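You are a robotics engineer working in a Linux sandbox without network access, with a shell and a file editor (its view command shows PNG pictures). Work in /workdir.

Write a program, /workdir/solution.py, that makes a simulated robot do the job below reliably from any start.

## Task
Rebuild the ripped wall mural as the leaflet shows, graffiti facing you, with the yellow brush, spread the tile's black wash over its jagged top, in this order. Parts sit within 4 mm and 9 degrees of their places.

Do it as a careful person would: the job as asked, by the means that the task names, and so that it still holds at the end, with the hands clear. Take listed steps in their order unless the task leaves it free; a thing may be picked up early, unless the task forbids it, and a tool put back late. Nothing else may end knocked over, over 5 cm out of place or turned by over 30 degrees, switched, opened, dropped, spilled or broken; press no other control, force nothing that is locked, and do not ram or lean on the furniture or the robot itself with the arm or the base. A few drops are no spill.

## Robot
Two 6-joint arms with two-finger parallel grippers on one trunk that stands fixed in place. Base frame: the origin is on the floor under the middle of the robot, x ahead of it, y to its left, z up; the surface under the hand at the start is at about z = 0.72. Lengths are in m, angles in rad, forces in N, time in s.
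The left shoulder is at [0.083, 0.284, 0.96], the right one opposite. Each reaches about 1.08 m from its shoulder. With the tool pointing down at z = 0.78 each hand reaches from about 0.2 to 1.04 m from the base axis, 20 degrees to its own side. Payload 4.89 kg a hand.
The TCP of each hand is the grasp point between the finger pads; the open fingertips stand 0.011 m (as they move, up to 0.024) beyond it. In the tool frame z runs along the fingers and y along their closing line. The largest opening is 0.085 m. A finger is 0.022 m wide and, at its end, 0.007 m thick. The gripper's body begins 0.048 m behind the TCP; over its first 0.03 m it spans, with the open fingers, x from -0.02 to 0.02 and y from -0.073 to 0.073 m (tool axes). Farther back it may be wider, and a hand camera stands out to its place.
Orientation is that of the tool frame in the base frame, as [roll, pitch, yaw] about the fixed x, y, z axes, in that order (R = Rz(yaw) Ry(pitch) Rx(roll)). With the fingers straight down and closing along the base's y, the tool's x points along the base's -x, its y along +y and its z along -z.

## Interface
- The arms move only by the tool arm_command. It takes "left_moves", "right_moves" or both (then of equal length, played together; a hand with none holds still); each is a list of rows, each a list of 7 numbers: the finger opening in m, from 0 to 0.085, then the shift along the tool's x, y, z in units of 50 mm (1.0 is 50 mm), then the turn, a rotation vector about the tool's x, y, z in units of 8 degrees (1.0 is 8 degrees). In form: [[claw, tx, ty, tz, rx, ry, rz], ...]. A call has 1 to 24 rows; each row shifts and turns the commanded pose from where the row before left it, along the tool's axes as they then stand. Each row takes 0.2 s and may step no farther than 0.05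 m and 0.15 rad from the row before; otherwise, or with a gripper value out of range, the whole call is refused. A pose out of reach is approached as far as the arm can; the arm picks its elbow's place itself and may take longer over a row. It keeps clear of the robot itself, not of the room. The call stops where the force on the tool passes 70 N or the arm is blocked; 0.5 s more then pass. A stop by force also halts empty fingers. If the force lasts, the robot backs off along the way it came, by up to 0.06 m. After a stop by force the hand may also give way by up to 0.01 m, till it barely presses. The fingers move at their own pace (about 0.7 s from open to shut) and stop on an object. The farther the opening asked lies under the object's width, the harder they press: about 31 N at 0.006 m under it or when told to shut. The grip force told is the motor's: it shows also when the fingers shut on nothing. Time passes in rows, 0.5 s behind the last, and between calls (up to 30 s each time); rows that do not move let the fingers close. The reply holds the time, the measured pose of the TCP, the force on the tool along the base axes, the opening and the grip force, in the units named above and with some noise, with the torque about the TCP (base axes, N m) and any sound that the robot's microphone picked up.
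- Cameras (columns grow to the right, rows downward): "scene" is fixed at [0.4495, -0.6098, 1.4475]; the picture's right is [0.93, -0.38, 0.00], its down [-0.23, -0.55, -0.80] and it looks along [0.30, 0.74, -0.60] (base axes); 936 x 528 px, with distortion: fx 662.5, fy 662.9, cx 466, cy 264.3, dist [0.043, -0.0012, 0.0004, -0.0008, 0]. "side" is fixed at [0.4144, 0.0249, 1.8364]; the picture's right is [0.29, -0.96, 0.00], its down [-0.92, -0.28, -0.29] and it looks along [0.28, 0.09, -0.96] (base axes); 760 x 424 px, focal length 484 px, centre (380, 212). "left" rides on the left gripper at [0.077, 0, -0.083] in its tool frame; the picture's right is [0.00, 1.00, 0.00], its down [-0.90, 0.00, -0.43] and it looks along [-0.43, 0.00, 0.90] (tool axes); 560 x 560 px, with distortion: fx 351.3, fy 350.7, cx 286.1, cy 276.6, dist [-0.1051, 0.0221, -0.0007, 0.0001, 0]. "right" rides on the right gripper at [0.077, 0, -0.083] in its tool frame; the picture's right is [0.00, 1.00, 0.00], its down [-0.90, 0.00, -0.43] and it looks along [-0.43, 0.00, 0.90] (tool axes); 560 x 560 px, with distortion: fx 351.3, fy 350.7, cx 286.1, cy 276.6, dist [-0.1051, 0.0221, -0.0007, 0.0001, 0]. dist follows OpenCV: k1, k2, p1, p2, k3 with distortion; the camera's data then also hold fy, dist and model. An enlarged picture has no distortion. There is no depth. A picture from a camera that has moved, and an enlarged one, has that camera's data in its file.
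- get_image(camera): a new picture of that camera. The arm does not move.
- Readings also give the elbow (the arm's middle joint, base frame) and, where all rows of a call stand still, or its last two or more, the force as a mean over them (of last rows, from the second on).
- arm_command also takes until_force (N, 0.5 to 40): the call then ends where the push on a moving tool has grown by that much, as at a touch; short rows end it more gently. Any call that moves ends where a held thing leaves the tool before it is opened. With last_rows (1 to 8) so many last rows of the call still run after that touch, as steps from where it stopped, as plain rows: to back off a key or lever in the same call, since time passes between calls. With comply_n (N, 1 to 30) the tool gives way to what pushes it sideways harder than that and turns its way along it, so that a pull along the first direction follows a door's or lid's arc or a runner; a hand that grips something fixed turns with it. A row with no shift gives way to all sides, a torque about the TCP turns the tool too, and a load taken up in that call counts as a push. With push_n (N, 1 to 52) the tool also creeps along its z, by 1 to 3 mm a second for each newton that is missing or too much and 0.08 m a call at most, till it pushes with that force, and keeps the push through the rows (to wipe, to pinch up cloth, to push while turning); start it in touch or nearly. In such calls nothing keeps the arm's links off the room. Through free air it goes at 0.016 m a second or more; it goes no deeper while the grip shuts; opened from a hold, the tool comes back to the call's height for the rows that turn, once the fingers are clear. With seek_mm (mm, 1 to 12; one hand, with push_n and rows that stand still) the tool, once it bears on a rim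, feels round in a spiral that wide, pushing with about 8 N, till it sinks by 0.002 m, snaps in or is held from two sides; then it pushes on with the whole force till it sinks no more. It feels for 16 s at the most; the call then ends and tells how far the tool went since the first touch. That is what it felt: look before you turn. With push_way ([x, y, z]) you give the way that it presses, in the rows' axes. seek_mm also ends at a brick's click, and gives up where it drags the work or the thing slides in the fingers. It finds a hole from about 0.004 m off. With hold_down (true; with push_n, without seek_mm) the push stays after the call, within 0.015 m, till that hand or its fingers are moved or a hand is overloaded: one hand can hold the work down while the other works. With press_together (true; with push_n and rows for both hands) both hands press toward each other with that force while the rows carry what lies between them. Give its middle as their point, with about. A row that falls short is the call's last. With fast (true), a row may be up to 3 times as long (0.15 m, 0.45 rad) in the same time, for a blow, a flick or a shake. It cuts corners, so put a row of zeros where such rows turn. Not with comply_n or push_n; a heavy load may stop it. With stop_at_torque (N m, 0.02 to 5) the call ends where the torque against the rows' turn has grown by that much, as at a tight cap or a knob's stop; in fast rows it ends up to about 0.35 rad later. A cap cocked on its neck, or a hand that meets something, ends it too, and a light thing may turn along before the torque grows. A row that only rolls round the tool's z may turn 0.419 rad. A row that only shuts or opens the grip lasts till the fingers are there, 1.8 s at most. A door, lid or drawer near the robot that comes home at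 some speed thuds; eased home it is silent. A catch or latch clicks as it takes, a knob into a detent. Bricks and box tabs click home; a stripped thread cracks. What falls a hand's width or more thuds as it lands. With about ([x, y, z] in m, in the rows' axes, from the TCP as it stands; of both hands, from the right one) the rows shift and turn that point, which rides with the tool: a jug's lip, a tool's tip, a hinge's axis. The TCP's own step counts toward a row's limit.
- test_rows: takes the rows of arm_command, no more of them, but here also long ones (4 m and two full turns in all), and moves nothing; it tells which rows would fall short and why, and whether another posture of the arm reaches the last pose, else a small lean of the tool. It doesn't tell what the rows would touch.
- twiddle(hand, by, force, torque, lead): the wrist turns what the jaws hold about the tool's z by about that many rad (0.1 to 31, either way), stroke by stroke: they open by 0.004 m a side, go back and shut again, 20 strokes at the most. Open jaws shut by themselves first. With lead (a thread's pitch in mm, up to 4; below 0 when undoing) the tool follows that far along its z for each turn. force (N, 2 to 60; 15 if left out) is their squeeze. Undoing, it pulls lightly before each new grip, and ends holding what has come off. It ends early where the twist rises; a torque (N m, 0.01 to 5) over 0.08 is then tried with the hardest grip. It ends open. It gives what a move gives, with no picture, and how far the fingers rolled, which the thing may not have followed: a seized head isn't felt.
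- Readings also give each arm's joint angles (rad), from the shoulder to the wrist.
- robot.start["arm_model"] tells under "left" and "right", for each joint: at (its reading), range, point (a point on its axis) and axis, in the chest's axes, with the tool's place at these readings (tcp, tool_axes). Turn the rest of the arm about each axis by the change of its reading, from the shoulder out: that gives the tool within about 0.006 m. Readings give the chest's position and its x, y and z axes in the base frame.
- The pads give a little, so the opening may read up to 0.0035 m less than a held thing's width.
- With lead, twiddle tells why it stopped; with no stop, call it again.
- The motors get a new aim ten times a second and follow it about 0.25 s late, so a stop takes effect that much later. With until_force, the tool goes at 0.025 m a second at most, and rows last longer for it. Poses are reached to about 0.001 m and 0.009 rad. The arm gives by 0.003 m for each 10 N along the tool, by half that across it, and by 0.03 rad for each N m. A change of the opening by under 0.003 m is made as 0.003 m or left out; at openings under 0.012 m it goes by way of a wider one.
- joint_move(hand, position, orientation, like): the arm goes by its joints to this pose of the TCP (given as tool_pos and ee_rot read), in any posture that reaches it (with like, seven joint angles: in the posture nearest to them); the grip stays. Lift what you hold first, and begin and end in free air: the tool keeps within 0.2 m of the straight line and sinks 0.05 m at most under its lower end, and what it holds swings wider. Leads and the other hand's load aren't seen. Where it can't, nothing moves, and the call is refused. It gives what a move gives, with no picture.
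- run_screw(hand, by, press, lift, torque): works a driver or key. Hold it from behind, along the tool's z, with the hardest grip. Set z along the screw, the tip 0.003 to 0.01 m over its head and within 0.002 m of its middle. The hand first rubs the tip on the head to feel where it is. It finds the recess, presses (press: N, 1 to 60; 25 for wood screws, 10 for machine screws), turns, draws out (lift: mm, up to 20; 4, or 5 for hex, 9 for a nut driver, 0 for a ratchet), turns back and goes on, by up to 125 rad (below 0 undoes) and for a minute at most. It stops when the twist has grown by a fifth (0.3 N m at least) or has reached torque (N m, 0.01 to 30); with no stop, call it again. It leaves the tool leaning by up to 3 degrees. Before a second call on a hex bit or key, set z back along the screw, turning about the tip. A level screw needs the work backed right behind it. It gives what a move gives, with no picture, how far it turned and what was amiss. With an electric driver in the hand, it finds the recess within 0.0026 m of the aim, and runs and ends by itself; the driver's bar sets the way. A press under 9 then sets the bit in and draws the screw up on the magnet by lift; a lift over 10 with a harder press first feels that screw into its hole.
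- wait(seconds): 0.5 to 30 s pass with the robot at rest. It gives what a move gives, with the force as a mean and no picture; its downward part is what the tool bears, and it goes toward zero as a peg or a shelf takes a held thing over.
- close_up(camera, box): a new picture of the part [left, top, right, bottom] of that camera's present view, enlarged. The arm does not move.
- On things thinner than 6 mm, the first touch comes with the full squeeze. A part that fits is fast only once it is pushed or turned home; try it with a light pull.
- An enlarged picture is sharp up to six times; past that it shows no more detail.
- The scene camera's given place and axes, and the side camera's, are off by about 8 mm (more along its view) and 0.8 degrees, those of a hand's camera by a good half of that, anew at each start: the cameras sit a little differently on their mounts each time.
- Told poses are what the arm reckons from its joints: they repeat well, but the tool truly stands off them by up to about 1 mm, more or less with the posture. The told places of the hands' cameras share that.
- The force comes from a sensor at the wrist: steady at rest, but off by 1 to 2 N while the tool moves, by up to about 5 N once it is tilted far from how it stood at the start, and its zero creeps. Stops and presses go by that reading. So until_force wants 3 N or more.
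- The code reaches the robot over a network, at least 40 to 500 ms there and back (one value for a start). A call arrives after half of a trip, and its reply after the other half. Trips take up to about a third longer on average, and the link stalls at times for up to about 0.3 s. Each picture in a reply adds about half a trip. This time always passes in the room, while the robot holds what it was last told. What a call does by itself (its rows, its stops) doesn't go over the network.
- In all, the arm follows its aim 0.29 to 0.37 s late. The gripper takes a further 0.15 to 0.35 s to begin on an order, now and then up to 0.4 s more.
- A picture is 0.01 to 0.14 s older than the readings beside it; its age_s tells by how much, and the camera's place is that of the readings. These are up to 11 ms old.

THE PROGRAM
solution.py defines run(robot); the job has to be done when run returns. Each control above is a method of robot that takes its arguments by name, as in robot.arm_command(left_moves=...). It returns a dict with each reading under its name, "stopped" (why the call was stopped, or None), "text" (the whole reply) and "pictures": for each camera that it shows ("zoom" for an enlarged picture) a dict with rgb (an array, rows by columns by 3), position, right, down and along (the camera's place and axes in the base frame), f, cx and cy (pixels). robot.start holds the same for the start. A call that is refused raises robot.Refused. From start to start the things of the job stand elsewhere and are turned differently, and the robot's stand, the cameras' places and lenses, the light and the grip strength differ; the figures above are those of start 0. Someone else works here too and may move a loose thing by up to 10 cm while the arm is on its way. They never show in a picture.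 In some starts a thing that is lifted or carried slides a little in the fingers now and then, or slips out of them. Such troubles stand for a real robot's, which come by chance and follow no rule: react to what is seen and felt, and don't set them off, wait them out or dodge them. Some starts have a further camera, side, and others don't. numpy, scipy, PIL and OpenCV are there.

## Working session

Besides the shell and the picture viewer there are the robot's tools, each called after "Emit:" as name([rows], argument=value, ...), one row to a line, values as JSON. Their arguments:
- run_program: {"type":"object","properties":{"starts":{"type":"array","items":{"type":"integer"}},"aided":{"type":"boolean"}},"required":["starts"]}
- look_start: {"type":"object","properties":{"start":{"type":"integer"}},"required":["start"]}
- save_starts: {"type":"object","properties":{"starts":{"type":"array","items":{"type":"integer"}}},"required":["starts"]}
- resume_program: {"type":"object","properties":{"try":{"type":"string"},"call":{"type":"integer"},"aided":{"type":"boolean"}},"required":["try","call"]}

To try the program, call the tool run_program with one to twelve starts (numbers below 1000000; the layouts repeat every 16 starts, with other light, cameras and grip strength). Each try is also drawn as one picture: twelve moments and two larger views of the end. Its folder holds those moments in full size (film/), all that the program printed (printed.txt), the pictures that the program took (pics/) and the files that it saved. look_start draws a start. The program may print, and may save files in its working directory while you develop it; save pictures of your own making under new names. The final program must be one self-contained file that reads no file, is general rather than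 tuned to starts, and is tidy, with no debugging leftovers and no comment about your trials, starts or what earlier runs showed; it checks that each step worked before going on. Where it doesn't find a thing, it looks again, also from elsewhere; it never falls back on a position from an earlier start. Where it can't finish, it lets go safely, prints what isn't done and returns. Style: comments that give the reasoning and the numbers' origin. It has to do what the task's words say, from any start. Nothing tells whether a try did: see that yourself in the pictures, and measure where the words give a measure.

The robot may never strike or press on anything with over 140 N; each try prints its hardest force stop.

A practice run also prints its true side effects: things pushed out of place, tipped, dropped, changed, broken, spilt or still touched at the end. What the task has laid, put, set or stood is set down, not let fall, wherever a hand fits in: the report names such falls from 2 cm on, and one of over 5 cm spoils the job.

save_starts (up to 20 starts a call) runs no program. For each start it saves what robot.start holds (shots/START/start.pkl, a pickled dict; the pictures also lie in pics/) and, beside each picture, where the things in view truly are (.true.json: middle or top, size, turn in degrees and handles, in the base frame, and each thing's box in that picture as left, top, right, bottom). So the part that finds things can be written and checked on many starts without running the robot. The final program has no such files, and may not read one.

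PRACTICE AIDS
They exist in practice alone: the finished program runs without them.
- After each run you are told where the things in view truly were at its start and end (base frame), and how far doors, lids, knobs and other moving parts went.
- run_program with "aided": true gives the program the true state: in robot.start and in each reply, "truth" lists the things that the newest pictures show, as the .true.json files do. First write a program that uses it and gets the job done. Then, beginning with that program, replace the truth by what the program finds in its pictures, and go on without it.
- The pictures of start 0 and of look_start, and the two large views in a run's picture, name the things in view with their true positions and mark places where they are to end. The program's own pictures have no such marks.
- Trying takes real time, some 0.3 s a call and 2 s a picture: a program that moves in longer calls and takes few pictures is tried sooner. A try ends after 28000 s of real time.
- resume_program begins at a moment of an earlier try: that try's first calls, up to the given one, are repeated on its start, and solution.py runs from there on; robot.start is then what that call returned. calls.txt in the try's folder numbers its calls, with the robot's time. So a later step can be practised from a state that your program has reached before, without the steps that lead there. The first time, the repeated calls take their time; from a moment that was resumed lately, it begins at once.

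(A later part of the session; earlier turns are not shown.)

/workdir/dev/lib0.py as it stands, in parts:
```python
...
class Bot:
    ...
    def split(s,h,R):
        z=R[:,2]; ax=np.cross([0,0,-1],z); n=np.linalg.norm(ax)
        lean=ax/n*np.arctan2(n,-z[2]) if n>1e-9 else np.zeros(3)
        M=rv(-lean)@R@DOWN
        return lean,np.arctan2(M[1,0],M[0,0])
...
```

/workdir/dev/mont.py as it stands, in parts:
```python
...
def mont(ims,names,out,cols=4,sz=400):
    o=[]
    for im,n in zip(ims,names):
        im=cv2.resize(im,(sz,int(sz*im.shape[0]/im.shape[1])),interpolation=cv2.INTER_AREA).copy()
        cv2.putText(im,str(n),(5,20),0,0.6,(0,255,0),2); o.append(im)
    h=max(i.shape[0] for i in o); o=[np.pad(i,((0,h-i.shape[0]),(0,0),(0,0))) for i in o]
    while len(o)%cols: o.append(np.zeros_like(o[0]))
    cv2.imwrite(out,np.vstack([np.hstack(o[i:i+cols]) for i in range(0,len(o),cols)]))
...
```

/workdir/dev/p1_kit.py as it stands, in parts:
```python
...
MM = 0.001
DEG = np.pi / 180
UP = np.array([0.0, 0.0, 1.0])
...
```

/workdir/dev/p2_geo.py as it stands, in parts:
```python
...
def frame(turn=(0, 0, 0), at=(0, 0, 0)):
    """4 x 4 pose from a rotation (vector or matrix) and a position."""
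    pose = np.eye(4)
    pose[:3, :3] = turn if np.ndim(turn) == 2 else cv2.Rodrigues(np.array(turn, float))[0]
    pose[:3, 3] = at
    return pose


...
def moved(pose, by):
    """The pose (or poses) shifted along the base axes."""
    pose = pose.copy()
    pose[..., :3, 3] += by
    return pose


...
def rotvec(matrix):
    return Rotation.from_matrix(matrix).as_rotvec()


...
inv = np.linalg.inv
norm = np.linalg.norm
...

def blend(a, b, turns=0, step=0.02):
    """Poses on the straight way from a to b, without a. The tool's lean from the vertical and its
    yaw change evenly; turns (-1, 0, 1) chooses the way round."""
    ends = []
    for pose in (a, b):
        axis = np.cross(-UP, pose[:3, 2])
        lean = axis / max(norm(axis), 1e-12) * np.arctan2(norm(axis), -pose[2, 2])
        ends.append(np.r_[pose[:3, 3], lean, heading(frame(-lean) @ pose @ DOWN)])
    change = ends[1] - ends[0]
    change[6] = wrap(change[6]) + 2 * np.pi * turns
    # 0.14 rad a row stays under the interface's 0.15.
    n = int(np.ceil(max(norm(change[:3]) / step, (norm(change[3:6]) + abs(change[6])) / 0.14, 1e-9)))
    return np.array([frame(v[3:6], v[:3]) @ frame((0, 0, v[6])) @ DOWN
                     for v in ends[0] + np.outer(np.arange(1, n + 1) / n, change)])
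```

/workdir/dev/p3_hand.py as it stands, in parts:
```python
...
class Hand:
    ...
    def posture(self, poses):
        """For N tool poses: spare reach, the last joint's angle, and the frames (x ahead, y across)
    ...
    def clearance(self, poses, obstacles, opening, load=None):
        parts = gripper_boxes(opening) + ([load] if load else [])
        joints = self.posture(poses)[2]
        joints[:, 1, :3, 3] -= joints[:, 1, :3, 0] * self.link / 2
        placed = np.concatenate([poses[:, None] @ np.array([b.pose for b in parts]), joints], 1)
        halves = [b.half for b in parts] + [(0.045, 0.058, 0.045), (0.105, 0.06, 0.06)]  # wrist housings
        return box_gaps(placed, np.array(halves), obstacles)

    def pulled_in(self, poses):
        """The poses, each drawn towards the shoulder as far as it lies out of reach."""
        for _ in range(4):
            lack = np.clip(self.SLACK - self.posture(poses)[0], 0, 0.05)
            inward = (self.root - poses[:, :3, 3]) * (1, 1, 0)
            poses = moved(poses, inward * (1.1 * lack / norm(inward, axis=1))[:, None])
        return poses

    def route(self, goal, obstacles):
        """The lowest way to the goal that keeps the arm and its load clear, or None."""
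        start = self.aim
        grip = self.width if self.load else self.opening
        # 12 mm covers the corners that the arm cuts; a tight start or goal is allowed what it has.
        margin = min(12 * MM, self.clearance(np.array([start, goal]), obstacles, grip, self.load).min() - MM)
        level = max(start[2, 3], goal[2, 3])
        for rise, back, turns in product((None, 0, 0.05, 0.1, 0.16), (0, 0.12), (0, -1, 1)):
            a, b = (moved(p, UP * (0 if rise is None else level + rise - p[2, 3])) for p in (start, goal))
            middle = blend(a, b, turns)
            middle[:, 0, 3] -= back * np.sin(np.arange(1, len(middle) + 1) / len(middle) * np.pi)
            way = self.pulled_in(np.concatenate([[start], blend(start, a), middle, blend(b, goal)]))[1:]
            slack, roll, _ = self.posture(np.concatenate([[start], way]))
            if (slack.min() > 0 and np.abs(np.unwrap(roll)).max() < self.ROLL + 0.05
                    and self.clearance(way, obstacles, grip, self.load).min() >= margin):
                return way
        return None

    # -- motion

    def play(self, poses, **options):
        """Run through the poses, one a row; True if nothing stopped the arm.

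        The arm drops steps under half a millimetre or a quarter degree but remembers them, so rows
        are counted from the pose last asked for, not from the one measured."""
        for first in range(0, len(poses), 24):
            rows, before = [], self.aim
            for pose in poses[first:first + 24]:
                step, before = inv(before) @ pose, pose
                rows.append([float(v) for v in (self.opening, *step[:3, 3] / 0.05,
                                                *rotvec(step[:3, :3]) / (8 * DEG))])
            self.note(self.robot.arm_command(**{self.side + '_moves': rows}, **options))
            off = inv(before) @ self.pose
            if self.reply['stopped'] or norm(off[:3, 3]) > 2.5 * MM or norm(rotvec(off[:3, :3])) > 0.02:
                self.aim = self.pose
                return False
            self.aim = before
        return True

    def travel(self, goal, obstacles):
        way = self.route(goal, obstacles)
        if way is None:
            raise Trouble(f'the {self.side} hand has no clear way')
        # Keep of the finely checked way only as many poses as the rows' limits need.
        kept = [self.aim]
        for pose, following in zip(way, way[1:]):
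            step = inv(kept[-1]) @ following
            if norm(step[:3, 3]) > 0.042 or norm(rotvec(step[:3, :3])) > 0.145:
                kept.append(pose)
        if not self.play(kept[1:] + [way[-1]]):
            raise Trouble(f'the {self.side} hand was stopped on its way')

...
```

Emit:
run_program(starts=[0], aided=true)

```text
start 0: the program ran to its end; ended at 106 s after 65 calls; force stops 0; side effects: none; picture: runs/009_start0/film.png
truly, at the start (base frame, m): blue wall piece middle [0.794, -0.175, 0.743], turned -102.0 degrees; green wall piece middle [0.799, 0.329, 0.744], turned -120.0 degrees; red wall piece middle [0.727, 0.179, 0.741], turned -86.0 degrees; purple wall piece middle [0.641, 0.205, 0.741], turned -171.0 degrees; yellow wall piece middle [0.891, 0.487, 0.741], turned 83.0 degrees; small wall piece middle [0.977, -0.193, 0.736], turned 72.0 degrees; jagged wall top middle [0.67, 0.357, 0.748], turned 4.0 degrees; yellow brush middle [0.642, 0.015, 0.744], turned -125.0 degrees; wash tile middle [0.65, -0.2, 0.724], turned -87.0 degrees; brush rest middle [0.648, 0.023, 0.732], turned -125.0 degrees; mould plate middle [0.71, -0.342, 0.75], turned -90.0 degrees; mould plate middle [0.71, -0.386, 0.75], turned -90.0 degrees
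truly, at the end (base frame, m): blue wall piece middle [0.821, 0.112, 0.763], turned -90.0 degrees; green wall piece middle [0.799, 0.267, 0.744], turned -125.0 degrees; red wall piece middle [0.727, 0.179, 0.741], turned -86.0 degrees; purple wall piece middle [0.641, 0.205, 0.741], turned -171.0 degrees; yellow wall piece middle [0.891, 0.487, 0.741], turned 83.0 degrees; small wall piece middle [0.977, -0.193, 0.736], turned 72.0 degrees; jagged wall top middle [0.67, 0.357, 0.748], turned 4.0 degrees; yellow brush middle [0.642, 0.015, 0.744], turned -125.0 degrees; leaflet middle [1.007, 0.081, 0.853], turned -85.0 degrees; brush rest middle [0.648, 0.023, 0.732], turned -125.0 degrees
blue left cost 1.6 at [-14.   0.  36.] lean 40 spot None t 61.9
   try 0 0 True z 93.2 [100. 105.] [-2.6 -2.   2.7]
   seated True [-0.5  0.4  0.1] [-2.  -1.5  2.1] [-2.1 -1.3  3.5]
green right cost 2.2 at [30.  0. 42.] lean 30 spot None t 99.8
FAILED the right hand was stopped on its way t: 105.5
left_tool_pos: [0.4202, 0.4201, 1.0795]
left_ee_rot: [3.138, 0.0, -3.14]
left_contact_force: [-0.1, -0.5, 0.7]
left_torque: [0.07, -0.02, 0.0]
left_gripper_width: 0.0524
left_grip_force: 0.0
left_joint angles: [-0.379, -0.377, 0.0, 2.035, 1.66, 1.574, -0.377]
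left_elbow: [-0.083, 0.3559, 1.355]
right_tool_pos: [0.7846, 0.2995, 0.8279]
right_ee_rot: [-3.14, -0.522, 1.042]
right_contact_force: [0.4, 0.3, -1.2]
right_torque: [-0.03, 0.06, -0.01]
right_gripper_width: 0.0524
right_grip_force: 0.1
right_joint angles: [0.599, 1.381, 0.0, 0.314, 2.173, 1.354, 2.752]
right_elbow: [0.4011, -0.179, 1.04]
right joints allow a turn about the tool's z of: [0.175, -5.76]
chest position: [0.0002, -0.0, 0.96]
chest axes: [[1.0, 0.0, 0.0], [0.0, 1.0, 0.0], [0.0, 0.0, 1.0]]
```

```bash
cd /workdir; cat > dev/chk.py <<'E'
import json,sys
exec(open('dev/p1_kit.py').read()); exec(open('dev/p2_geo.py').read())
C=json.load(open(sys.argv[1]+'/calls.json'))
def pose(r,s): return frame(Rotation.from_euler('xyz',r[s+'_ee_rot']).as_matrix(),r[s+'_tool_pos'])
last={}
t=0
for c in C:
    if c['k']!='arm_command':
        t=c['rep'].get('t',t); continue
    s='left' if 'left_moves' in c['kw'] else 'right'
    rows=c['kw'][s+'_moves']
    if s in last:
        p=last[s]
        for r in rows: p=p@frame(np.array(r[4:])*8*DEG,np.array(r[1:4])*0.05)
        m=pose(c['rep'],s); off=inv(p)@m
        print(c['n'],s,len(rows),'dt %.1f'%(c['rep']['t']-t),'off',np.round((m[:3,3]-p[:3,3])*1000,1),np.round(rotvec(off[:3,:3]),3),'lastrow',np.round(rows[-1][1:],2),c['rep']['stopped'] or '', np.round(c['rep'][s+'_joint angles'],2) if norm(off[:3,3])>0.002 else '')
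    last[s]=pose(c['rep'],s); t=c['rep']['t']
E
python3 dev/chk.py runs/009_start0
```

```text
8 left 11 dt 3.3 off [-1.3 -0.  -0.8] [ 0.004  0.002 -0.002] lastrow [ 0.25  0.3   0.04 -0.   -0.   -0.27]  
9 right 12 dt 3.1 off [ 0.2 -0.6 -2.4] [-0.    -0.001 -0.001] lastrow [-0.74 -0.07 -0.18  0.01  0.21 -0.47]  [ 0.14  0.91  0.    0.45  1.09  1.78 -0.61]
11 right 3 dt 1.5 off [-0.3 -0.1  0. ] [-0.006  0.007 -0.002] lastrow [-0.2  -0.11 -0.16  0.42 -0.83  0.07]  
13 right 13 dt 3.4 off [-0.8  1.2 -1.5] [ 0.003 -0.01   0.002] lastrow [ 0.33 -0.22 -0.01 -0.04  0.03  0.22]  [-0.59 -0.36  0.    2.02  1.67  1.57 -0.59]
14 left 24 dt 5.6 off [1.5 0.  1. ] [ 0.001  0.002 -0.002] lastrow [-0.29  0.27  0.01  0.   -0.    0.56]  
15 left 6 dt 2.0 off [-0.2  0.1  1.4] [-0.001 -0.004  0.002] lastrow [-0.14  0.37  0.01  0.   -0.    0.56]  
17 left 3 dt 1.5 off [-0.1 -0.1 -0. ] [-0.001 -0.001 -0.002] lastrow [ 0.18  0.    0.19 -0.    0.83  0.  ]  
19 left 5 dt 1.8 off [ 0.6  0.1 -0.4] [0.001 0.006 0.002] lastrow [ 0.49 -0.62 -0.05  0.   -0.5   0.  ]  
21 left 12 dt 3.3 off [0.  0.1 0.2] [0.001 0.004 0.002] lastrow [-0.11  0.14  0.   -0.    0.   -0.94]  
23 left 6 dt 2.1 off [-1.   0.3 -0.8] [ 0.004 -0.006 -0.005] lastrow [ 0.19  0.31  0.12 -0.06  0.22 -0.17]  
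25 left 3 dt 1.4 off [ 0.1 -0.1  0.5] [0.001 0.007 0.001] lastrow [-0.22  0.06 -0.18 -0.19 -0.91 -0.07]  
27 left 11 dt 3.1 off [-0.2 -0.1 -3.5] [ 0.002 -0.007  0.003] lastrow [ 0.77  0.14 -0.02  0.08  0.08 -0.34]  [-0.38 -0.38  0.    2.04  1.66  1.57 -0.38]
28 right 16 dt 3.9 off [ 0.7  0.1 -0.7] [-0.005  0.008  0.001] lastrow [-0.72  0.19  0.26 -0.   -0.08 -0.35]  
30 right 6 dt 2.1 off [ 0.  -0.9  0. ] [0.003 0.    0.003] lastrow [-0.07 -0.36 -0.06 -0.    0.   -0.62]  
32 right 6 dt 2.1 off [-0.   0.3  0.4] [ 0.004 -0.008  0.002] lastrow [-0.31  0.68  0.05  0.08  0.28 -0.02]  
34 right 7 dt 2.2 off [ 0.2  0.2 -0.6] [-0.003 -0.003 -0.001] lastrow [ 0.16 -0.17 -0.19  0.1  -0.09 -0.79]  
36 right 18 dt 4.5 off [1.2 0.2 1.6] [ 0.002 -0.001  0.001] lastrow [ 0.46 -0.62 -0.06 -0.    0.07  0.83]  
37 left 12 dt 3.1 off [ 1.3  1.1 -0.3] [ 0.006  0.007 -0.004] lastrow [-0.72  0.01  0.3   0.   -0.1   0.47]  
39 left 4 dt 2.0 off [-1.   0.2  0.9] [-0.007 -0.006  0.001] lastrow [-0.29  0.64 -0.06 -0.    0.31  0.  ]  
41 left 7 dt 2.2 off [ 0.3 -0.1  0.8] [ 0.001  0.004 -0.001] lastrow [-0.09 -0.37 -0.01 -0.08 -0.05  0.14]  
43 left 4 dt 1.7 off [-0.3  0.5  0. ] [ 0.001 -0.009  0.004] lastrow [-0.11  0.65 -0.25 -0.03  0.24  0.02]  
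45 left 24 dt 6.4 off [ 1.6  0.6 -1.1] [-0.001 -0.005 -0.007] lastrow [ 0.03 -0.    0.24 -0.01  0.25 -0.73]  [0.35 1.2  0.   0.66 1.98 0.88 1.76]
47 left 3 dt 1.4 off [-0.1 -0.4  0.6] [ 0.001 -0.001  0.002] lastrow [-0.13  0.    0.16  0.    0.   -0.  ]  
48 left 8 dt 2.4 off [-0.1  0.4 -0. ] [0. 0. 0.] lastrow [-0.06  0.    0.08  0.    0.   -0.  ]  
50 left 1 dt 2.2 off [ 0.  -0.  -0.2] [ 0.001  0.001 -0.002] lastrow [-0.  0.  0.  0.  0. -0.]  
52 left 5 dt 1.9 off [ 0.1 -0.3  0.3] [-0.001 -0.     0.002] lastrow [ 0.18  0.   -0.21  0.    0.   -0.  ]  
54 left 15 dt 4.0 off [-0.5  0.  -1.1] [-0.     0.     0.001] lastrow [-0.3  -0.52 -0.25  0.06  0.01 -0.08]  
56 left 5 dt 1.8 off [-0.1 -0.   0.4] [ 0.004 -0.002  0.   ] lastrow [-0.02 -0.    0.02 -0.   -0.   -0.  ]  
57 left 11 dt 3.0 off [0.4 0.2 0.2] [-0.  0. -0.] lastrow [-0.02  0.    0.02 -0.   -0.   -0.  ]  
58 left 18 dt 4.3 off [-0.2 -0.2 -0.5] [-0.  0. -0.] lastrow [-0.06  0.    0.08 -0.   -0.   -0.  ]  
59 left 8 dt 2.2 off [0.1 0.1 4.1] [-0.002  0.004 -0.002] lastrow [-0.01  0.    0.01 -0.   -0.   -0.  ] stopped in row 8 (left hand): the force on the tool changed by as much as was asked; the commanded pose now lies on the row's line, as far along as the tool got [0.   0.97 0.   1.26 2.23 0.87 1.58]
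61 left 1 dt 1.5 off [-0.1 -0.  -0. ] [ 0.  0. -0.] lastrow [ 0.  0. -0.  0.  0. -0.]  
62 left 8 dt 2.3 off [-0.5 -0.  -0.2] [ 0.  0. -0.] lastrow [ 0.19 -0.   -0.22  0.    0.   -0.  ]  
64 left 14 dt 4.5 off [ 0.7  0.3 -0.5] [-0.002 -0.004 -0.003] lastrow [ 0.28  0.23 -0.14 -0.18 -0.    0.42]  
65 right 23 dt 5.7 off [-1.4 -1.  -3.6] [ 0.001 -0.002  0.001] lastrow [ 0.57 -0.02  0.55 -0.01  0.16  0.65]  [0.6  1.38 0.   0.31 2.17 1.35 2.75]
```

```bash
cd /workdir; python3 - <<'E'
s=open('dev/p3_hand.py').read()
s=s.replace("""            if self.reply['stopped'] or norm(off[:3, 3]) > 2.5 * MM or norm(rotvec(off[:3, :3])) > 0.02:""",
"""            # The arm lags, so a good part of the last row may be outstanding without anything being wrong.
            lag = 1 + norm(step[:3, 3]) / 0.02 + norm(rotvec(step[:3, :3])) / 0.1
            if self.reply['stopped'] or norm(off[:3, 3]) > 3 * MM * lag or norm(rotvec(off[:3, :3])) > 0.025 * lag:""")
s=s.replace("""        if not self.play(kept[1:] + [way[-1]]):""","""        if not self.play(kept[1:] + [way[-1]] * 3):  # two still rows let it settle""")
open('dev/p3_hand.py','w').write(s)
E
cat dev/p1_kit.py dev/p2_geo.py dev/p3_hand.py dev/truthjob.py > solution.py
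```

```text
(no output)
```

Emit:
run_program(starts=[0,1], aided=true)

```text
start 0: the program crashed; ended at 161 s after 96 calls; force stops 0; side effects: rip red is still touched; picture: runs/010_start0/film.png
truly, at the start (base frame, m): blue wall piece middle [0.794, -0.175, 0.743], turned -102.0 degrees; green wall piece middle [0.799, 0.329, 0.744], turned -120.0 degrees; red wall piece middle [0.727, 0.179, 0.741], turned -86.0 degrees; purple wall piece middle [0.641, 0.205, 0.741], turned -171.0 degrees; yellow wall piece middle [0.891, 0.487, 0.741], turned 83.0 degrees; small wall piece middle [0.977, -0.193, 0.736], turned 72.0 degrees; jagged wall top middle [0.67, 0.357, 0.748], turned 4.0 degrees; yellow brush middle [0.642, 0.015, 0.744], turned -125.0 degrees; wash tile middle [0.65, -0.2, 0.724], turned -87.0 degrees; brush rest middle [0.648, 0.023, 0.732], turned -125.0 degrees; mould plate middle [0.71, -0.342, 0.75], turned -90.0 degrees; mould plate middle [0.71, -0.386, 0.75], turned -90.0 degrees
truly, at the end (base frame, m): blue wall piece middle [0.821, 0.111, 0.763], turned -90.0 degrees; green wall piece middle [0.82, 0.031, 0.764], turned -90.0 degrees; red wall piece middle [0.727, 0.179, 0.811], turned -86.0 degrees; purple wall piece middle [0.641, 0.205, 0.741], turned -171.0 degrees; yellow wall piece middle [0.891, 0.487, 0.741], turned 83.0 degrees; small wall piece middle [0.977, -0.193, 0.736], turned 72.0 degrees; jagged wall top middle [0.67, 0.357, 0.748], turned 4.0 degrees; yellow brush middle [0.642, 0.015, 0.744], turned -125.0 degrees; brush rest middle [0.648, 0.023, 0.732], turned -125.0 degrees; leaflet middle [1.007, 0.081, 0.853], turned -85.0 degrees; wash tile middle [0.65, -0.2, 0.724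], turned -87.0 degrees; mould plate middle [0.71, -0.518, 0.75], turned -90.0 degrees; mould plate middle [0.71, -0.474, 0.75], turned -90.0 degrees; mould plate middle [0.71, -0.43, 0.75], turned -90.0 degrees
blue left cost 1.6 at [-14.   0.  36.] lean 40 spot None t 70.7
   try 0 0 True z 92.6 [100. 105.] [-2.3 -1.4  2.4]
   seated True [0.1 0.4 0. ] [-2.7 -1.6  2.1] [-2.3 -1.4  3.1]
green right cost 2.2 at [30.  0. 42.] lean 30 spot None t 110.0
   try 0 0 True z 95.7 [102. 120.] [ 0.3  0.2 -0.4]
   seated True [-0.8 -0.2  0. ] [0.5 0.4 0.1] [0.6 0.7 0.9]
red left cost 0.0 at [-0.  0. 41.] lean -0 spot None t 149.9
Traceback (most recent call last):
  File "solution.py", line 566, in run
    try: Job(r).work()
         ~~~~~~~~~~~^^
  File "solution.py", line 557, in work
    for p in PIECES: s.build(p)
                     ~~~~~~~^^^
  File "solution.py", line 511, in build
    h.travel(goal@inv(held),s.obstacles(p))
    ~~~~~~~~^^^^^^^^^^^^^^^^^^^^^^^^^^^^^^^
  File "solution.py", line 335, in travel
    if not self.play(kept[1:] + [way[-1]] * 3):  # two still rows let it settle
           ~~~~~~~~~^^^^^^^^^^^^^^^^^^^^^^^^^^
  File "solution.py", line 315, in play
    self.note(self.robot.arm_command(**{self.side + '_moves': rows}, **options))
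              ~~~~~~~~~~~~~~~~~~~~~~^^^^^^^^^^^^^^^^^^^^^^^^^^^^^^^^^^^^^^^^^^^
  File "solution.py", line 391, in f
    rep=getattr(s.r,k)(**kw); s.n+=1; s.take(rep); s.t=rep.get('t',s.t)
Refused: row 5 steps farther than a row can; nothing moved

start 1: the program crashed; ended at 165 s after 95 calls; force stops 0; side effects: rip red is still touched; picture: runs/010_start1/film.png
truly, at the start (base frame, m): blue wall piece middle [0.805, -0.185, 0.743], turned -2.0 degrees; green wall piece middle [0.742, 0.169, 0.744], turned -125.0 degrees; red wall piece middle [0.731, -0.051, 0.741], turned -111.0 degrees; purple wall piece middle [0.659, 0.211, 0.741], turned -175.0 degrees; yellow wall piece middle [0.871, 0.213, 0.741], turned 47.0 degrees; small wall piece middle [0.828, -0.246, 0.736], turned -52.0 degrees; jagged wall top middle [0.825, 0.362, 0.748], turned 85.0 degrees; yellow brush middle [0.628, 0.052, 0.744], turned -72.0 degrees; wash tile middle [0.65, -0.25, 0.724], turned -87.0 degrees; mould plate middle [0.71, -0.392, 0.75], turned -90.0 degrees; brush rest middle [0.625, 0.061, 0.732], turned -72.0 degrees; mould plate middle [0.71, -0.436, 0.75], turned -90.0 degrees
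truly, at the end (base frame, m): blue wall piece middle [0.82, 0.061, 0.763], turned -90.0 degrees; green wall piece middle [0.82, -0.02, 0.764], turned -90.0 degrees; red wall piece middle [0.73, -0.05, 0.811], turned -111.0 degrees; purple wall piece middle [0.659, 0.211, 0.741], turned -175.0 degrees; yellow wall piece middle [0.871, 0.213, 0.741], turned 47.0 degrees; small wall piece middle [0.828, -0.246, 0.736], turned -52.0 degrees; jagged wall top middle [0.825, 0.362, 0.748], turned 85.0 degrees; yellow brush middle [0.628, 0.052, 0.744], turned -72.0 degrees; brush rest middle [0.625, 0.061, 0.732], turned -72.0 degrees; wash tile middle [0.65, -0.25, 0.724], turned -87.0 degrees; mould plate middle [0.71, -0.392, 0.75], turned -90.0 degrees; mould plate middle [0.71, -0.436, 0.75], turned -90.0 degrees; leaflet middle [1.103, 0.112, 0.853], turned -92.0 degrees; mould plate middle [0.71, -0.48, 0.75], turned -90.0 degrees; mould plate middle [0.71, -0.524, 0.75], turned -90.0 degrees; plate holder middle [0.71, -0.48, 0.727], turned -90.0 degrees
blue left cost 1.6 at [-14.   0.  36.] lean 40 spot None t 70.9
   try 0 0 True z 94.7 [100. 105.] [-1.1  4.   0.4]
   seated True [-0.2 -0.1  0. ] [-1.   3.5  0.4] [ 0.   1.5 -0.3]
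green right cost 1.7 at [24.  0. 39.] lean 30 spot None t 114.7
   try 0 0 True z 95.6 [102. 120.] [ 1.3 -0.1 -0.1]
   seated True [-0.   0.6  0.1] [ 0.5 -0.3  0.2] [ 1.2 -0.3  1.5]
red left cost 0.8 at [-0.  0. 41.] lean -0 spot None t 152.6
Traceback (most recent call last):
  File "solution.py", line 566, in run
    try: Job(r).work()
         ~~~~~~~~~~~^^
  File "solution.py", line 557, in work
    for p in PIECES: s.build(p)
                     ~~~~~~~^^^
  File "solution.py", line 511, in build
    h.travel(goal@inv(held),s.obstacles(p))
    ~~~~~~~~^^^^^^^^^^^^^^^^^^^^^^^^^^^^^^^
  File "solution.py", line 335, in travel
    if not self.play(kept[1:] + [way[-1]] * 3):  # two still rows let it settle
           ~~~~~~~~~^^^^^^^^^^^^^^^^^^^^^^^^^^
  File "solution.py", line 315, in play
    self.note(self.robot.arm_command(**{self.side + '_moves': rows}, **options))
              ~~~~~~~~~~~~~~~~~~~~~~^^^^^^^^^^^^^^^^^^^^^^^^^^^^^^^^^^^^^^^^^^^
  File "solution.py", line 391, in f
    rep=getattr(s.r,k)(**kw); s.n+=1; s.take(rep); s.t=rep.get('t',s.t)
Refused: row 8 steps farther than a row can; nothing moved
```

```bash
cd /workdir; python3 - <<'E'
s=open('dev/p3_hand.py').read()
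s=s.replace("for rise, back, turns in product((None, 0, 0.05, 0.1, 0.16), (0, 0.12), (0, -1, 1)):","for back, rise, turns in product((0, 0.12), (None, 0, 0.05, 0.1, 0.16), (0, -1, 1)):")
s=s.replace("middle = blend(a, b, turns)\n","middle = blend(a, b, turns, least=20 if back else 1)\n")
open('dev/p3_hand.py','w').write(s)
s=open('dev/p2_geo.py').read()
s=s.replace("def blend(a, b, turns=0, step=0.02):","def blend(a, b, turns=0, least=1):")
s=s.replace("n = int(np.ceil(max(norm(change[:3]) / step, (norm(change[3:6]) + abs(change[6])) / 0.14, 1e-9)))","n = int(np.ceil(max(norm(change[:3]) / 0.02, (norm(change[3:6]) + abs(change[6])) / 0.14, least)))")
open('dev/p2_geo.py','w').write(s)
E
cat dev/p1_kit.py dev/p2_geo.py dev/p3_hand.py dev/truthjob.py > solution.py
```

```text
(no output)
```

Emit:
run_program(starts=[0,1], aided=true)

```text
start 0: the program ran to its end; ended at 146 s after 97 calls; force stops 0; side effects: rip blue is still touched; picture: runs/011_start0/film.png
truly, at the start (base frame, m): blue wall piece middle [0.794, -0.175, 0.743], turned -102.0 degrees; green wall piece middle [0.799, 0.329, 0.744], turned -120.0 degrees; red wall piece middle [0.727, 0.179, 0.741], turned -86.0 degrees; purple wall piece middle [0.641, 0.205, 0.741], turned -171.0 degrees; yellow wall piece middle [0.891, 0.487, 0.741], turned 83.0 degrees; small wall piece middle [0.977, -0.193, 0.736], turned 72.0 degrees; jagged wall top middle [0.67, 0.357, 0.748], turned 4.0 degrees; yellow brush middle [0.642, 0.015, 0.744], turned -125.0 degrees; wash tile middle [0.65, -0.2, 0.724], turned -87.0 degrees; brush rest middle [0.648, 0.023, 0.732], turned -125.0 degrees; mould plate middle [0.71, -0.342, 0.75], turned -90.0 degrees; mould plate middle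 [0.71, -0.386, 0.75], turned -90.0 degrees
truly, at the end (base frame, m): blue wall piece middle [0.82, 0.107, 0.877], turned -90.0 degrees; green wall piece middle [0.799, 0.329, 0.744], turned -120.0 degrees; red wall piece middle [0.727, 0.179, 0.741], turned -86.0 degrees; purple wall piece middle [0.641, 0.205, 0.741], turned -171.0 degrees; yellow wall piece middle [0.891, 0.487, 0.741], turned 83.0 degrees; small wall piece middle [0.977, -0.193, 0.736], turned 72.0 degrees; jagged wall top middle [0.67, 0.357, 0.748], turned 4.0 degrees; yellow brush middle [0.642, 0.015, 0.744], turned -125.0 degrees; leaflet middle [1.007, 0.081, 0.853], turned -85.0 degrees; brush rest middle [0.648, 0.023, 0.732], turned -125.0 degrees; wash tile middle [0.65, -0.2, 0.724], turned -87.0 degrees; mould plate middle [0.71, -0.518, 0.75], turned -90.0 degrees; mould plate middle [0.71, -0.474, 0.75], turned -90.0 degrees; mould plate middle [0.71, -0.43, 0.75], turned -90.0 degrees
blue left cost 1.6 at [-14.   0.  36.] lean 40 spot None t 70.7
   MOVED blue hover blue [ 0.794 -0.174  0.72 ] -102 -> {'name': 'blue wall piece', 'centre': [0.773, -0.267, 0.743], 'size': [0.091, 0.034, 0.046], 'yaw': -99.0, 'tilt': 0, 'foot_top_z': [0.72, 0.766]}
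blue left cost 1.6 at [-14.   0.  36.] lean 40 spot None t 78.3
   SLIDE carried blue [-3.6 -0.  20.2] tilt 84 w 0.0341 call 58
   try 0 0 False z 117.1 [100. 105.] [-5.2 -0.4  5.5]
   try 1.3 0 False z 106.6 [100. 105.] [-2.6  1.1  5.8]
   try -1.3 0 False z 106.6 [100. 105.] [-2.3 -2.   3.8]
   try 0 1.2 False z 106.7 [100. 105.] [-2.  -1.8  3.6]
   try 0 -1.2 False z 106.4 [100. 105.] [-2.3 -1.5  2.9]
   try 1.3 1.2 False z 106.5 [100. 105.] [-1.3  1.2  2.5]
   try -1.3 1.2 False z 106.7 [100. 105.] [-2.  -1.5  3.3]
   try 1.3 -1.2 False z 106.4 [100. 105.] [-2.  -1.6  2.8]
   try -1.3 -1.2 False z 106.8 [100. 105.] [-2.4 -1.7  3.5]
   try 2.6 0 False z 108.5 [100. 105.] [-2.1  1.5  2.3]
   try -2.6 0 False z 106.9 [100. 105.] [-1.7 -1.6  3.4]
   try 3.9 0 False z 109.2 [100. 105.] [-3.5  2.6  2.3]
   try -3.9 0 False z 107.1 [100. 105.] [-1.6 -2.2  3.4]
FAILED no entry t: 145.7
left_tool_pos: [0.82, 0.1239, 0.8624]
left_ee_rot: [3.138, -0.696, -1.569]
left_contact_force: [-2.2, -1.6, 2.3]
left_torque: [0.4, -0.22, 0.19]
left_gripper_width: 0.0341
left_grip_force: 31.1
left_joint angles: [0.009, 0.852, 0.0, 1.23, 2.089, 0.874, 1.583]
left_elbow: [0.38, 0.41, 1.2402]
right_tool_pos: [0.4198, -0.4998, 1.0792]
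right_ee_rot: [-3.14, 0.002, 3.14]
right_contact_force: [-0.4, -0.2, -0.1]
right_torque: [0.02, -0.06, 0.01]
right_gripper_width: 0.0852
right_grip_force: 0.2
right_joint angles: [-0.59, -0.354, 0.0, 2.021, 1.669, 1.573, -0.588]
right_elbow: [-0.0581, -0.3319, 1.3591]
left joints allow a turn about the tool's z of: [4.538, -1.396]
chest position: [-0.0, 0.0, 0.9599]
chest axes: [[1.0, 0.0, 0.0], [0.0, 1.0, 0.0], [0.0, 0.0, 1.0]]

start 1: the program ran to its end; ended at 120 s after 66 calls; force stops 0; side effects: none; picture: runs/011_start1/film.png
truly, at the start (base frame, m): blue wall piece middle [0.805, -0.185, 0.743], turned -2.0 degrees; green wall piece middle [0.742, 0.169, 0.744], turned -125.0 degrees; red wall piece middle [0.731, -0.051, 0.741], turned -111.0 degrees; purple wall piece middle [0.659, 0.211, 0.741], turned -175.0 degrees; yellow wall piece middle [0.871, 0.213, 0.741], turned 47.0 degrees; small wall piece middle [0.828, -0.246, 0.736], turned -52.0 degrees; jagged wall top middle [0.825, 0.362, 0.748], turned 85.0 degrees; yellow brush middle [0.628, 0.052, 0.744], turned -72.0 degrees; wash tile middle [0.65, -0.25, 0.724], turned -87.0 degrees; mould plate middle [0.71, -0.392, 0.75], turned -90.0 degrees; brush rest middle [0.625, 0.061, 0.732], turned -72.0 degrees; mould plate middle [0.71, -0.436, 0.75], turned -90.0 degrees
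truly, at the end (base frame, m): blue wall piece middle [0.819, 0.06, 0.763], turned -91.0 degrees; green wall piece middle [0.742, 0.169, 0.744], turned -125.0 degrees; red wall piece middle [0.731, -0.051, 0.741], turned -111.0 degrees; purple wall piece middle [0.659, 0.211, 0.741], turned -175.0 degrees; yellow wall piece middle [0.871, 0.213, 0.741], turned 47.0 degrees; small wall piece middle [0.828, -0.246, 0.736], turned -52.0 degrees; jagged wall top middle [0.825, 0.362, 0.748], turned 85.0 degrees; yellow brush middle [0.628, 0.052, 0.744], turned -72.0 degrees; brush rest middle [0.625, 0.061, 0.732], turned -72.0 degrees; leaflet middle [1.103, 0.112, 0.853], turned -92.0 degrees; wash tile middle [0.65, -0.25, 0.724], turned -87.0 degrees
blue left cost 1.6 at [-14.   0.  36.] lean 40 spot None t 70.9
   try 0 0 True z 93.2 [100. 105.] [-1.2  1.7 -1. ]
   seated True [-0.4 -0.1 -0.4] [0.5 1.6 0.5] [-0.7  1.1 -0.2]
green right cost 1.7 at [24.  0. 39.] lean 30 spot None t 115.4
FAILED the right hand was stopped on its way t: 120.4
left_tool_pos: [0.4187, 0.4184, 1.08]
left_ee_rot: [-3.142, -0.004, -3.136]
left_contact_force: [0.0, -0.4, -0.3]
left_mean force: [-0.05, -0.49, -0.41]
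left_torque: [0.05, -0.01, -0.03]
left_gripper_width: 0.0523
left_grip_force: 0.0
left_joint angles: [-0.377, -0.377, 0.0, 2.032, 1.651, 1.571, -0.372]
left_elbow: [-0.083, 0.356, 1.3547]
right_tool_pos: [0.7303, 0.1472, 0.8314]
right_ee_rot: [3.138, -0.525, 0.955]
right_contact_force: [0.8, -1.1, -0.2]
right_mean force: [1.88, -0.19, 0.11]
right_torque: [0.16, 0.09, 0.06]
right_gripper_width: 0.0519
right_grip_force: 0.0
right_joint angles: [0.487, 0.918, 0.0, 1.258, 2.655, 1.346, 2.73]
right_elbow: [0.3549, -0.256, 1.218]
right joints allow a turn about the tool's z of: [0.175, -5.76]
chest position: [0.0001, 0.0001, 0.96]
chest axes: [[1.0, 0.0001, 0.0], [-0.0001, 1.0, 0.0], [0.0, 0.0, 1.0]]
```

```bash
cd /workdir; cat dev/mont.py; cat > dev/show.py <<'E'
import sys,json,cv2,glob,os
sys.path.insert(0,'dev')
from mont import mont
run=sys.argv[1]; pat=sys.argv[2].split(',') if len(sys.argv)>2 else ['']
cols=int(sys.argv[3]) if len(sys.argv)>3 else 4; sz=int(sys.argv[4]) if len(sys.argv)>4 else 380
L=json.load(open(run+'/log.json'))
ims=[];names=[]
for e in L:
    if any(p in e['tag'] for p in pat):
        f=f"{run}/pics/{e['n']:03d}_zoom.png"
        if os.path.exists(f): ims.append(cv2.imread(f)); names.append(f"{e['n']} {e['hand'][0]} {e['tag']}")
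mont(ims[:24],names[:24],'pics/m.png',cols,sz); print(len(ims))
E
python3 dev/show.py runs/011_start0 blue; python3 dev/chk.py runs/011_start1 | tail -4
```

```text
import sys,pickle,cv2,numpy as np
def mont(ims,names,out,cols=4,sz=400):
    o=[]
    for im,n in zip(ims,names):
        im=cv2.resize(im,(sz,int(sz*im.shape[0]/im.shape[1])),interpolation=cv2.INTER_AREA).copy()
        cv2.putText(im,str(n),(5,20),0,0.6,(0,255,0),2); o.append(im)
    h=max(i.shape[0] for i in o); o=[np.pad(i,((0,h-i.shape[0]),(0,0),(0,0))) for i in o]
    while len(o)%cols: o.append(np.zeros_like(o[0]))
    cv2.imwrite(out,np.vstack([np.hstack(o[i:i+cols]) for i in range(0,len(o),cols)]))
if __name__=='__main__':
    L=pickle.load(open(sys.argv[1],'rb'))[int(sys.argv[2]):int(sys.argv[3])]
    mont([l['pic']['rgb'][...,::-1] for l in L],[l['name'] for l in L],sys.argv[4])
4
62 left 1 dt 1.6 off [-0.1  0.   0. ] [-0. -0.  0.] lastrow [ 0. -0.  0. -0. -0.  0.]  
63 left 8 dt 2.4 off [ 0.2  0.1 -0.6] [-0. -0.  0.] lastrow [ 0.19 -0.   -0.22 -0.   -0.    0.  ]  
65 left 16 dt 4.9 off [-1.5 -2.   0.5] [-0.     0.004 -0.004] lastrow [0. 0. 0. 0. 0. 0.]  [-0.38 -0.38  0.    2.03  1.65  1.57 -0.37]
66 right 21 dt 5.0 off [-0.7  1.4 -0.1] [-0.002 -0.002  0.   ] lastrow [-0. -0. -0.  0. -0. -0.]  
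```

View /workdir/pics/m.png

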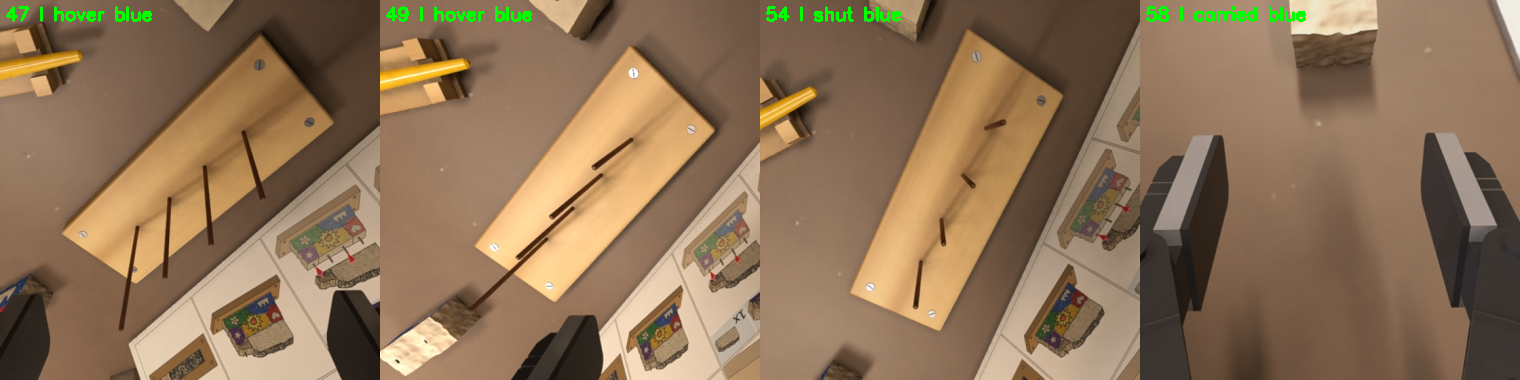

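```bash
cd /workdir; ls runs/011_start0/pics | grep png | tr '\n' ' '; cat > dev/show.py <<'E'
import sys,json,cv2,glob,os
sys.path.insert(0,'dev')
from mont import mont
run=sys.argv[1]; pat=sys.argv[2].split(',') if len(sys.argv)>2 else ['']
cols=int(sys.argv[3]) if len(sys.argv)>3 else 4; sz=int(sys.argv[4]) if len(sys.argv)>4 else 380
L=json.load(open(run+'/log.json')); F=sorted(glob.glob(run+'/pics/*_zoom.png'))
ims=[];names=[]
for e,f in zip(L,F):
    if any(p in e['tag'] for p in pat):
        ims.append(cv2.imread(f)); names.append(f"{os.path.basename(f)[:3]} {e['hand'][0]} {e['tag']}")
mont(ims[:24],names[:24],'pics/m.png',cols,sz); print(len(ims),len(L),len(F))
E
python3 dev/show.py runs/011_start0 blue 3 440; python3 - <<'E'
import json
C=json.load(open('/workdir/runs/011_start1/calls.json'))
print(len(C[-1]['kw']['right_moves']), C[-1]['rep']['stopped'])
import numpy as np
print(np.round(C[-1]['kw']['right_moves'],2))
E
```

```text
000_left.png 000_right.png 000_scene.png 000_side.png 001_scene.png 003_right.png 004_scene.png 006_zoom.png 007_zoom.png 011_zoom.png 014_zoom.png 019_zoom.png 021_zoom.png 024_zoom.png 026_zoom.png 029_zoom.png 031_zoom.png 035_zoom.png 038_zoom.png 040_zoom.png 043_zoom.png 047_zoom.png 049_zoom.png 051_zoom.png 054_zoom.png 058_zoom.png 060_zoom.png 064_zoom.png 066_zoom.png 069_zoom.png 071_zoom.png 6 24 24
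21 None
[[ 0.05 -0.32  0.68  0.26 -0.17 -0.1   0.82]
 [ 0.05 -0.24  0.71  0.28 -0.18 -0.08  0.82]
 [ 0.05 -0.15  0.72  0.3  -0.19 -0.06  0.82]
 [ 0.05 -0.07  0.73  0.32 -0.19 -0.04  0.82]
 [ 0.05  0.02  0.72  0.34 -0.2  -0.02  0.82]
 [ 0.05  0.1   0.7   0.36 -0.2   0.    0.82]
 [ 0.05  0.18  0.68  0.38 -0.2   0.03  0.82]
 [ 0.05  0.25  0.64  0.4  -0.19  0.05  0.82]
 [ 0.05  0.32  0.6   0.42 -0.18  0.07  0.82]
 [ 0.05  0.38  0.55  0.44 -0.18  0.09  0.82]
 [ 0.05  0.44  0.49  0.46 -0.16  0.11  0.82]
 [ 0.05  0.48  0.42  0.47 -0.15  0.13  0.82]
 [ 0.05  0.52  0.36  0.49 -0.13  0.14  0.82]
 [ 0.05  0.55  0.29  0.51 -0.12  0.16  0.82]
 [ 0.05  0.56  0.21  0.52 -0.1   0.17  0.82]
 [ 0.05  0.57  0.14  0.54 -0.08  0.18  0.82]
 [ 0.05  0.57  0.07  0.56 -0.06  0.19  0.82]
 [ 0.05  0.56  0.    0.57 -0.03  0.19  0.82]
 [ 0.05  0.54 -0.06  0.59 -0.01  0.2   0.82]
 [ 0.05 -0.   -0.   -0.    0.   -0.   -0.  ]
 [ 0.05 -0.   -0.   -0.    0.   -0.   -0.  ]]
```

View /workdir/pics/m.png

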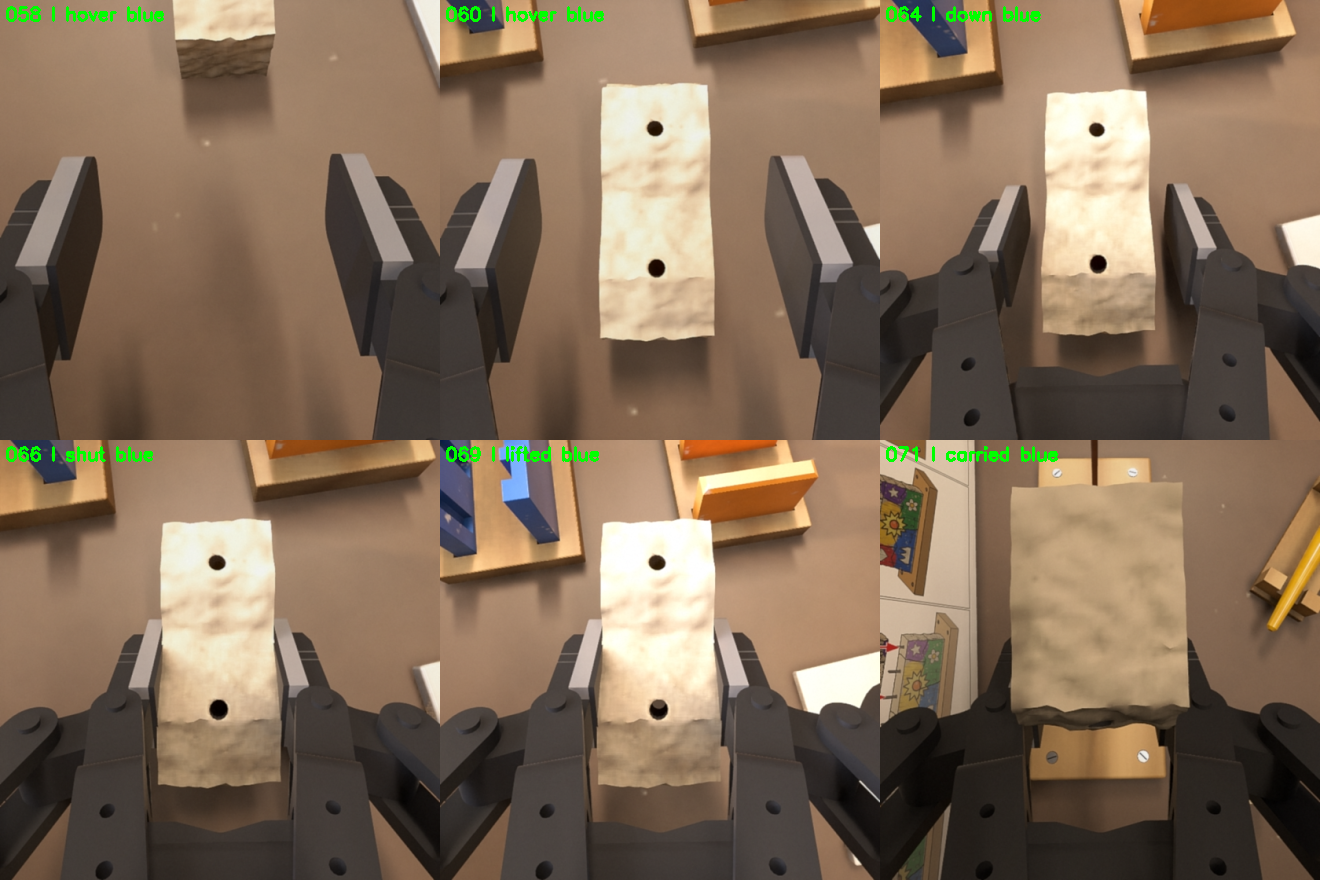

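```bash
cd /workdir; python3 - <<'E'
import json
exec(open('dev/p1_kit.py').read()); exec(open('dev/p2_geo.py').read())
C=json.load(open('runs/011_start0/calls.json'))
def pose(r,s): return frame(Rotation.from_euler('xyz',r[s+'_ee_rot']).as_matrix(),r[s+'_tool_pos'])
c=[c for c in C if c['n']==57][0]; p=pose([c for c in C if c['n']==55][0]['rep'],'left')
for r in c['kw']['left_moves']:
    p=p@frame(np.array(r[4:])*8*DEG,np.array(r[1:4])*0.05); print(np.round(p[:3,3],3),'piece bottom %.3f'%(p[2,3]-0.036))
print('rod 4 tip', 0.82,0.07-0.063,0.74+0.1195)
E
```

```text
[ 0.776 -0.252  0.858] piece bottom 0.822
[ 0.778 -0.233  0.892] piece bottom 0.856
[ 0.782 -0.195  0.892] piece bottom 0.856
[ 0.787 -0.158  0.892] piece bottom 0.856
[ 0.791 -0.12   0.892] piece bottom 0.856
[ 0.796 -0.082  0.892] piece bottom 0.856
[ 0.8   -0.044  0.892] piece bottom 0.856
[ 0.805 -0.007  0.892] piece bottom 0.856
[0.809 0.031 0.892] piece bottom 0.856
[0.814 0.069 0.892] piece bottom 0.856
[0.818 0.107 0.892] piece bottom 0.856
[0.821 0.126 0.892] piece bottom 0.856
[0.821 0.126 0.892] piece bottom 0.856
[0.821 0.126 0.892] piece bottom 0.856
rod 4 tip 0.82 0.007000000000000006 0.8594999999999999
```

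```bash
cd /workdir; python3 - <<'E'
s=open('dev/p3_hand.py').read()
a=s.index("        start = self.aim\n"); b=s.index("    # -- motion")
s=s[:a]+'''        start = self.aim
        grip = self.width if self.load else self.opening
        ends = np.array([start, goal])
        tight = self.clearance(ends, obstacles, grip, self.load) - MM
        level = ends[:, 2, 3].max()
        for back, rise, turns in product((0, 0.12), (None, 0, 0.05, 0.1, 0.16), (0, -1, 1)):
            a, b = (moved(p, UP * (0 if rise is None else level + rise - p[2, 3])) for p in ends)
            middle = blend(a, b, turns, least=20 if back else 1)
            middle[:, 0, 3] -= back * np.sin(np.arange(1, len(middle) + 1) / len(middle) * np.pi)
            way = self.pulled_in(np.concatenate([[start], blend(start, a), middle, blend(b, goal)]))
            slack, roll, _ = self.posture(way)
            if slack.min() < 0 or np.abs(np.unwrap(roll)).max() > self.ROLL + 0.05:
                continue
            # 14 mm covers the corners that the arm cuts. Only right above a tight start or goal is less allowed.
            aside = norm(way[:, None, :2, 3] - ends[:, :2, 3], axis=2)
            needed = np.minimum(14 * MM, (tight + 0.3 * aside).min(1))
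            if (self.clearance(way, obstacles, grip, self.load) >= needed).all():
                return way[1:]
        return None

'''+s[b:]
a=s.index("            off = inv(before) @ self.pose"); b=s.index("    def travel")
s=s[:a]+'''            off = inv(before) @ self.pose
            # The arm follows about two rows late, and a stop leaves its attitude as it was asked for.
            askew = norm(rotvec(off[:3, :3])) > 0.025 + norm(rotvec(step[:3, :3])) / 4
            if self.reply['stopped'] or askew or norm(off[:3, 3]) > 8 * MM + norm(step[:3, 3]) / 4:
                self.aim = self.pose if askew else frame(before[:3, :3], self.pose[:3, 3])
                return False
            self.aim = before
        return True

'''+s[b:]
s=s.replace('''    def travel(self, goal, obstacles):
''','''    def travel(self, goal, obstacles):
        self.aim = frame(self.aim[:3, :3], self.pose[:3, 3])
''')
open('dev/p3_hand.py','w').write(s)
E
cat dev/p1_kit.py dev/p2_geo.py dev/p3_hand.py dev/truthjob.py > solution.py
```

```text
(no output)
```

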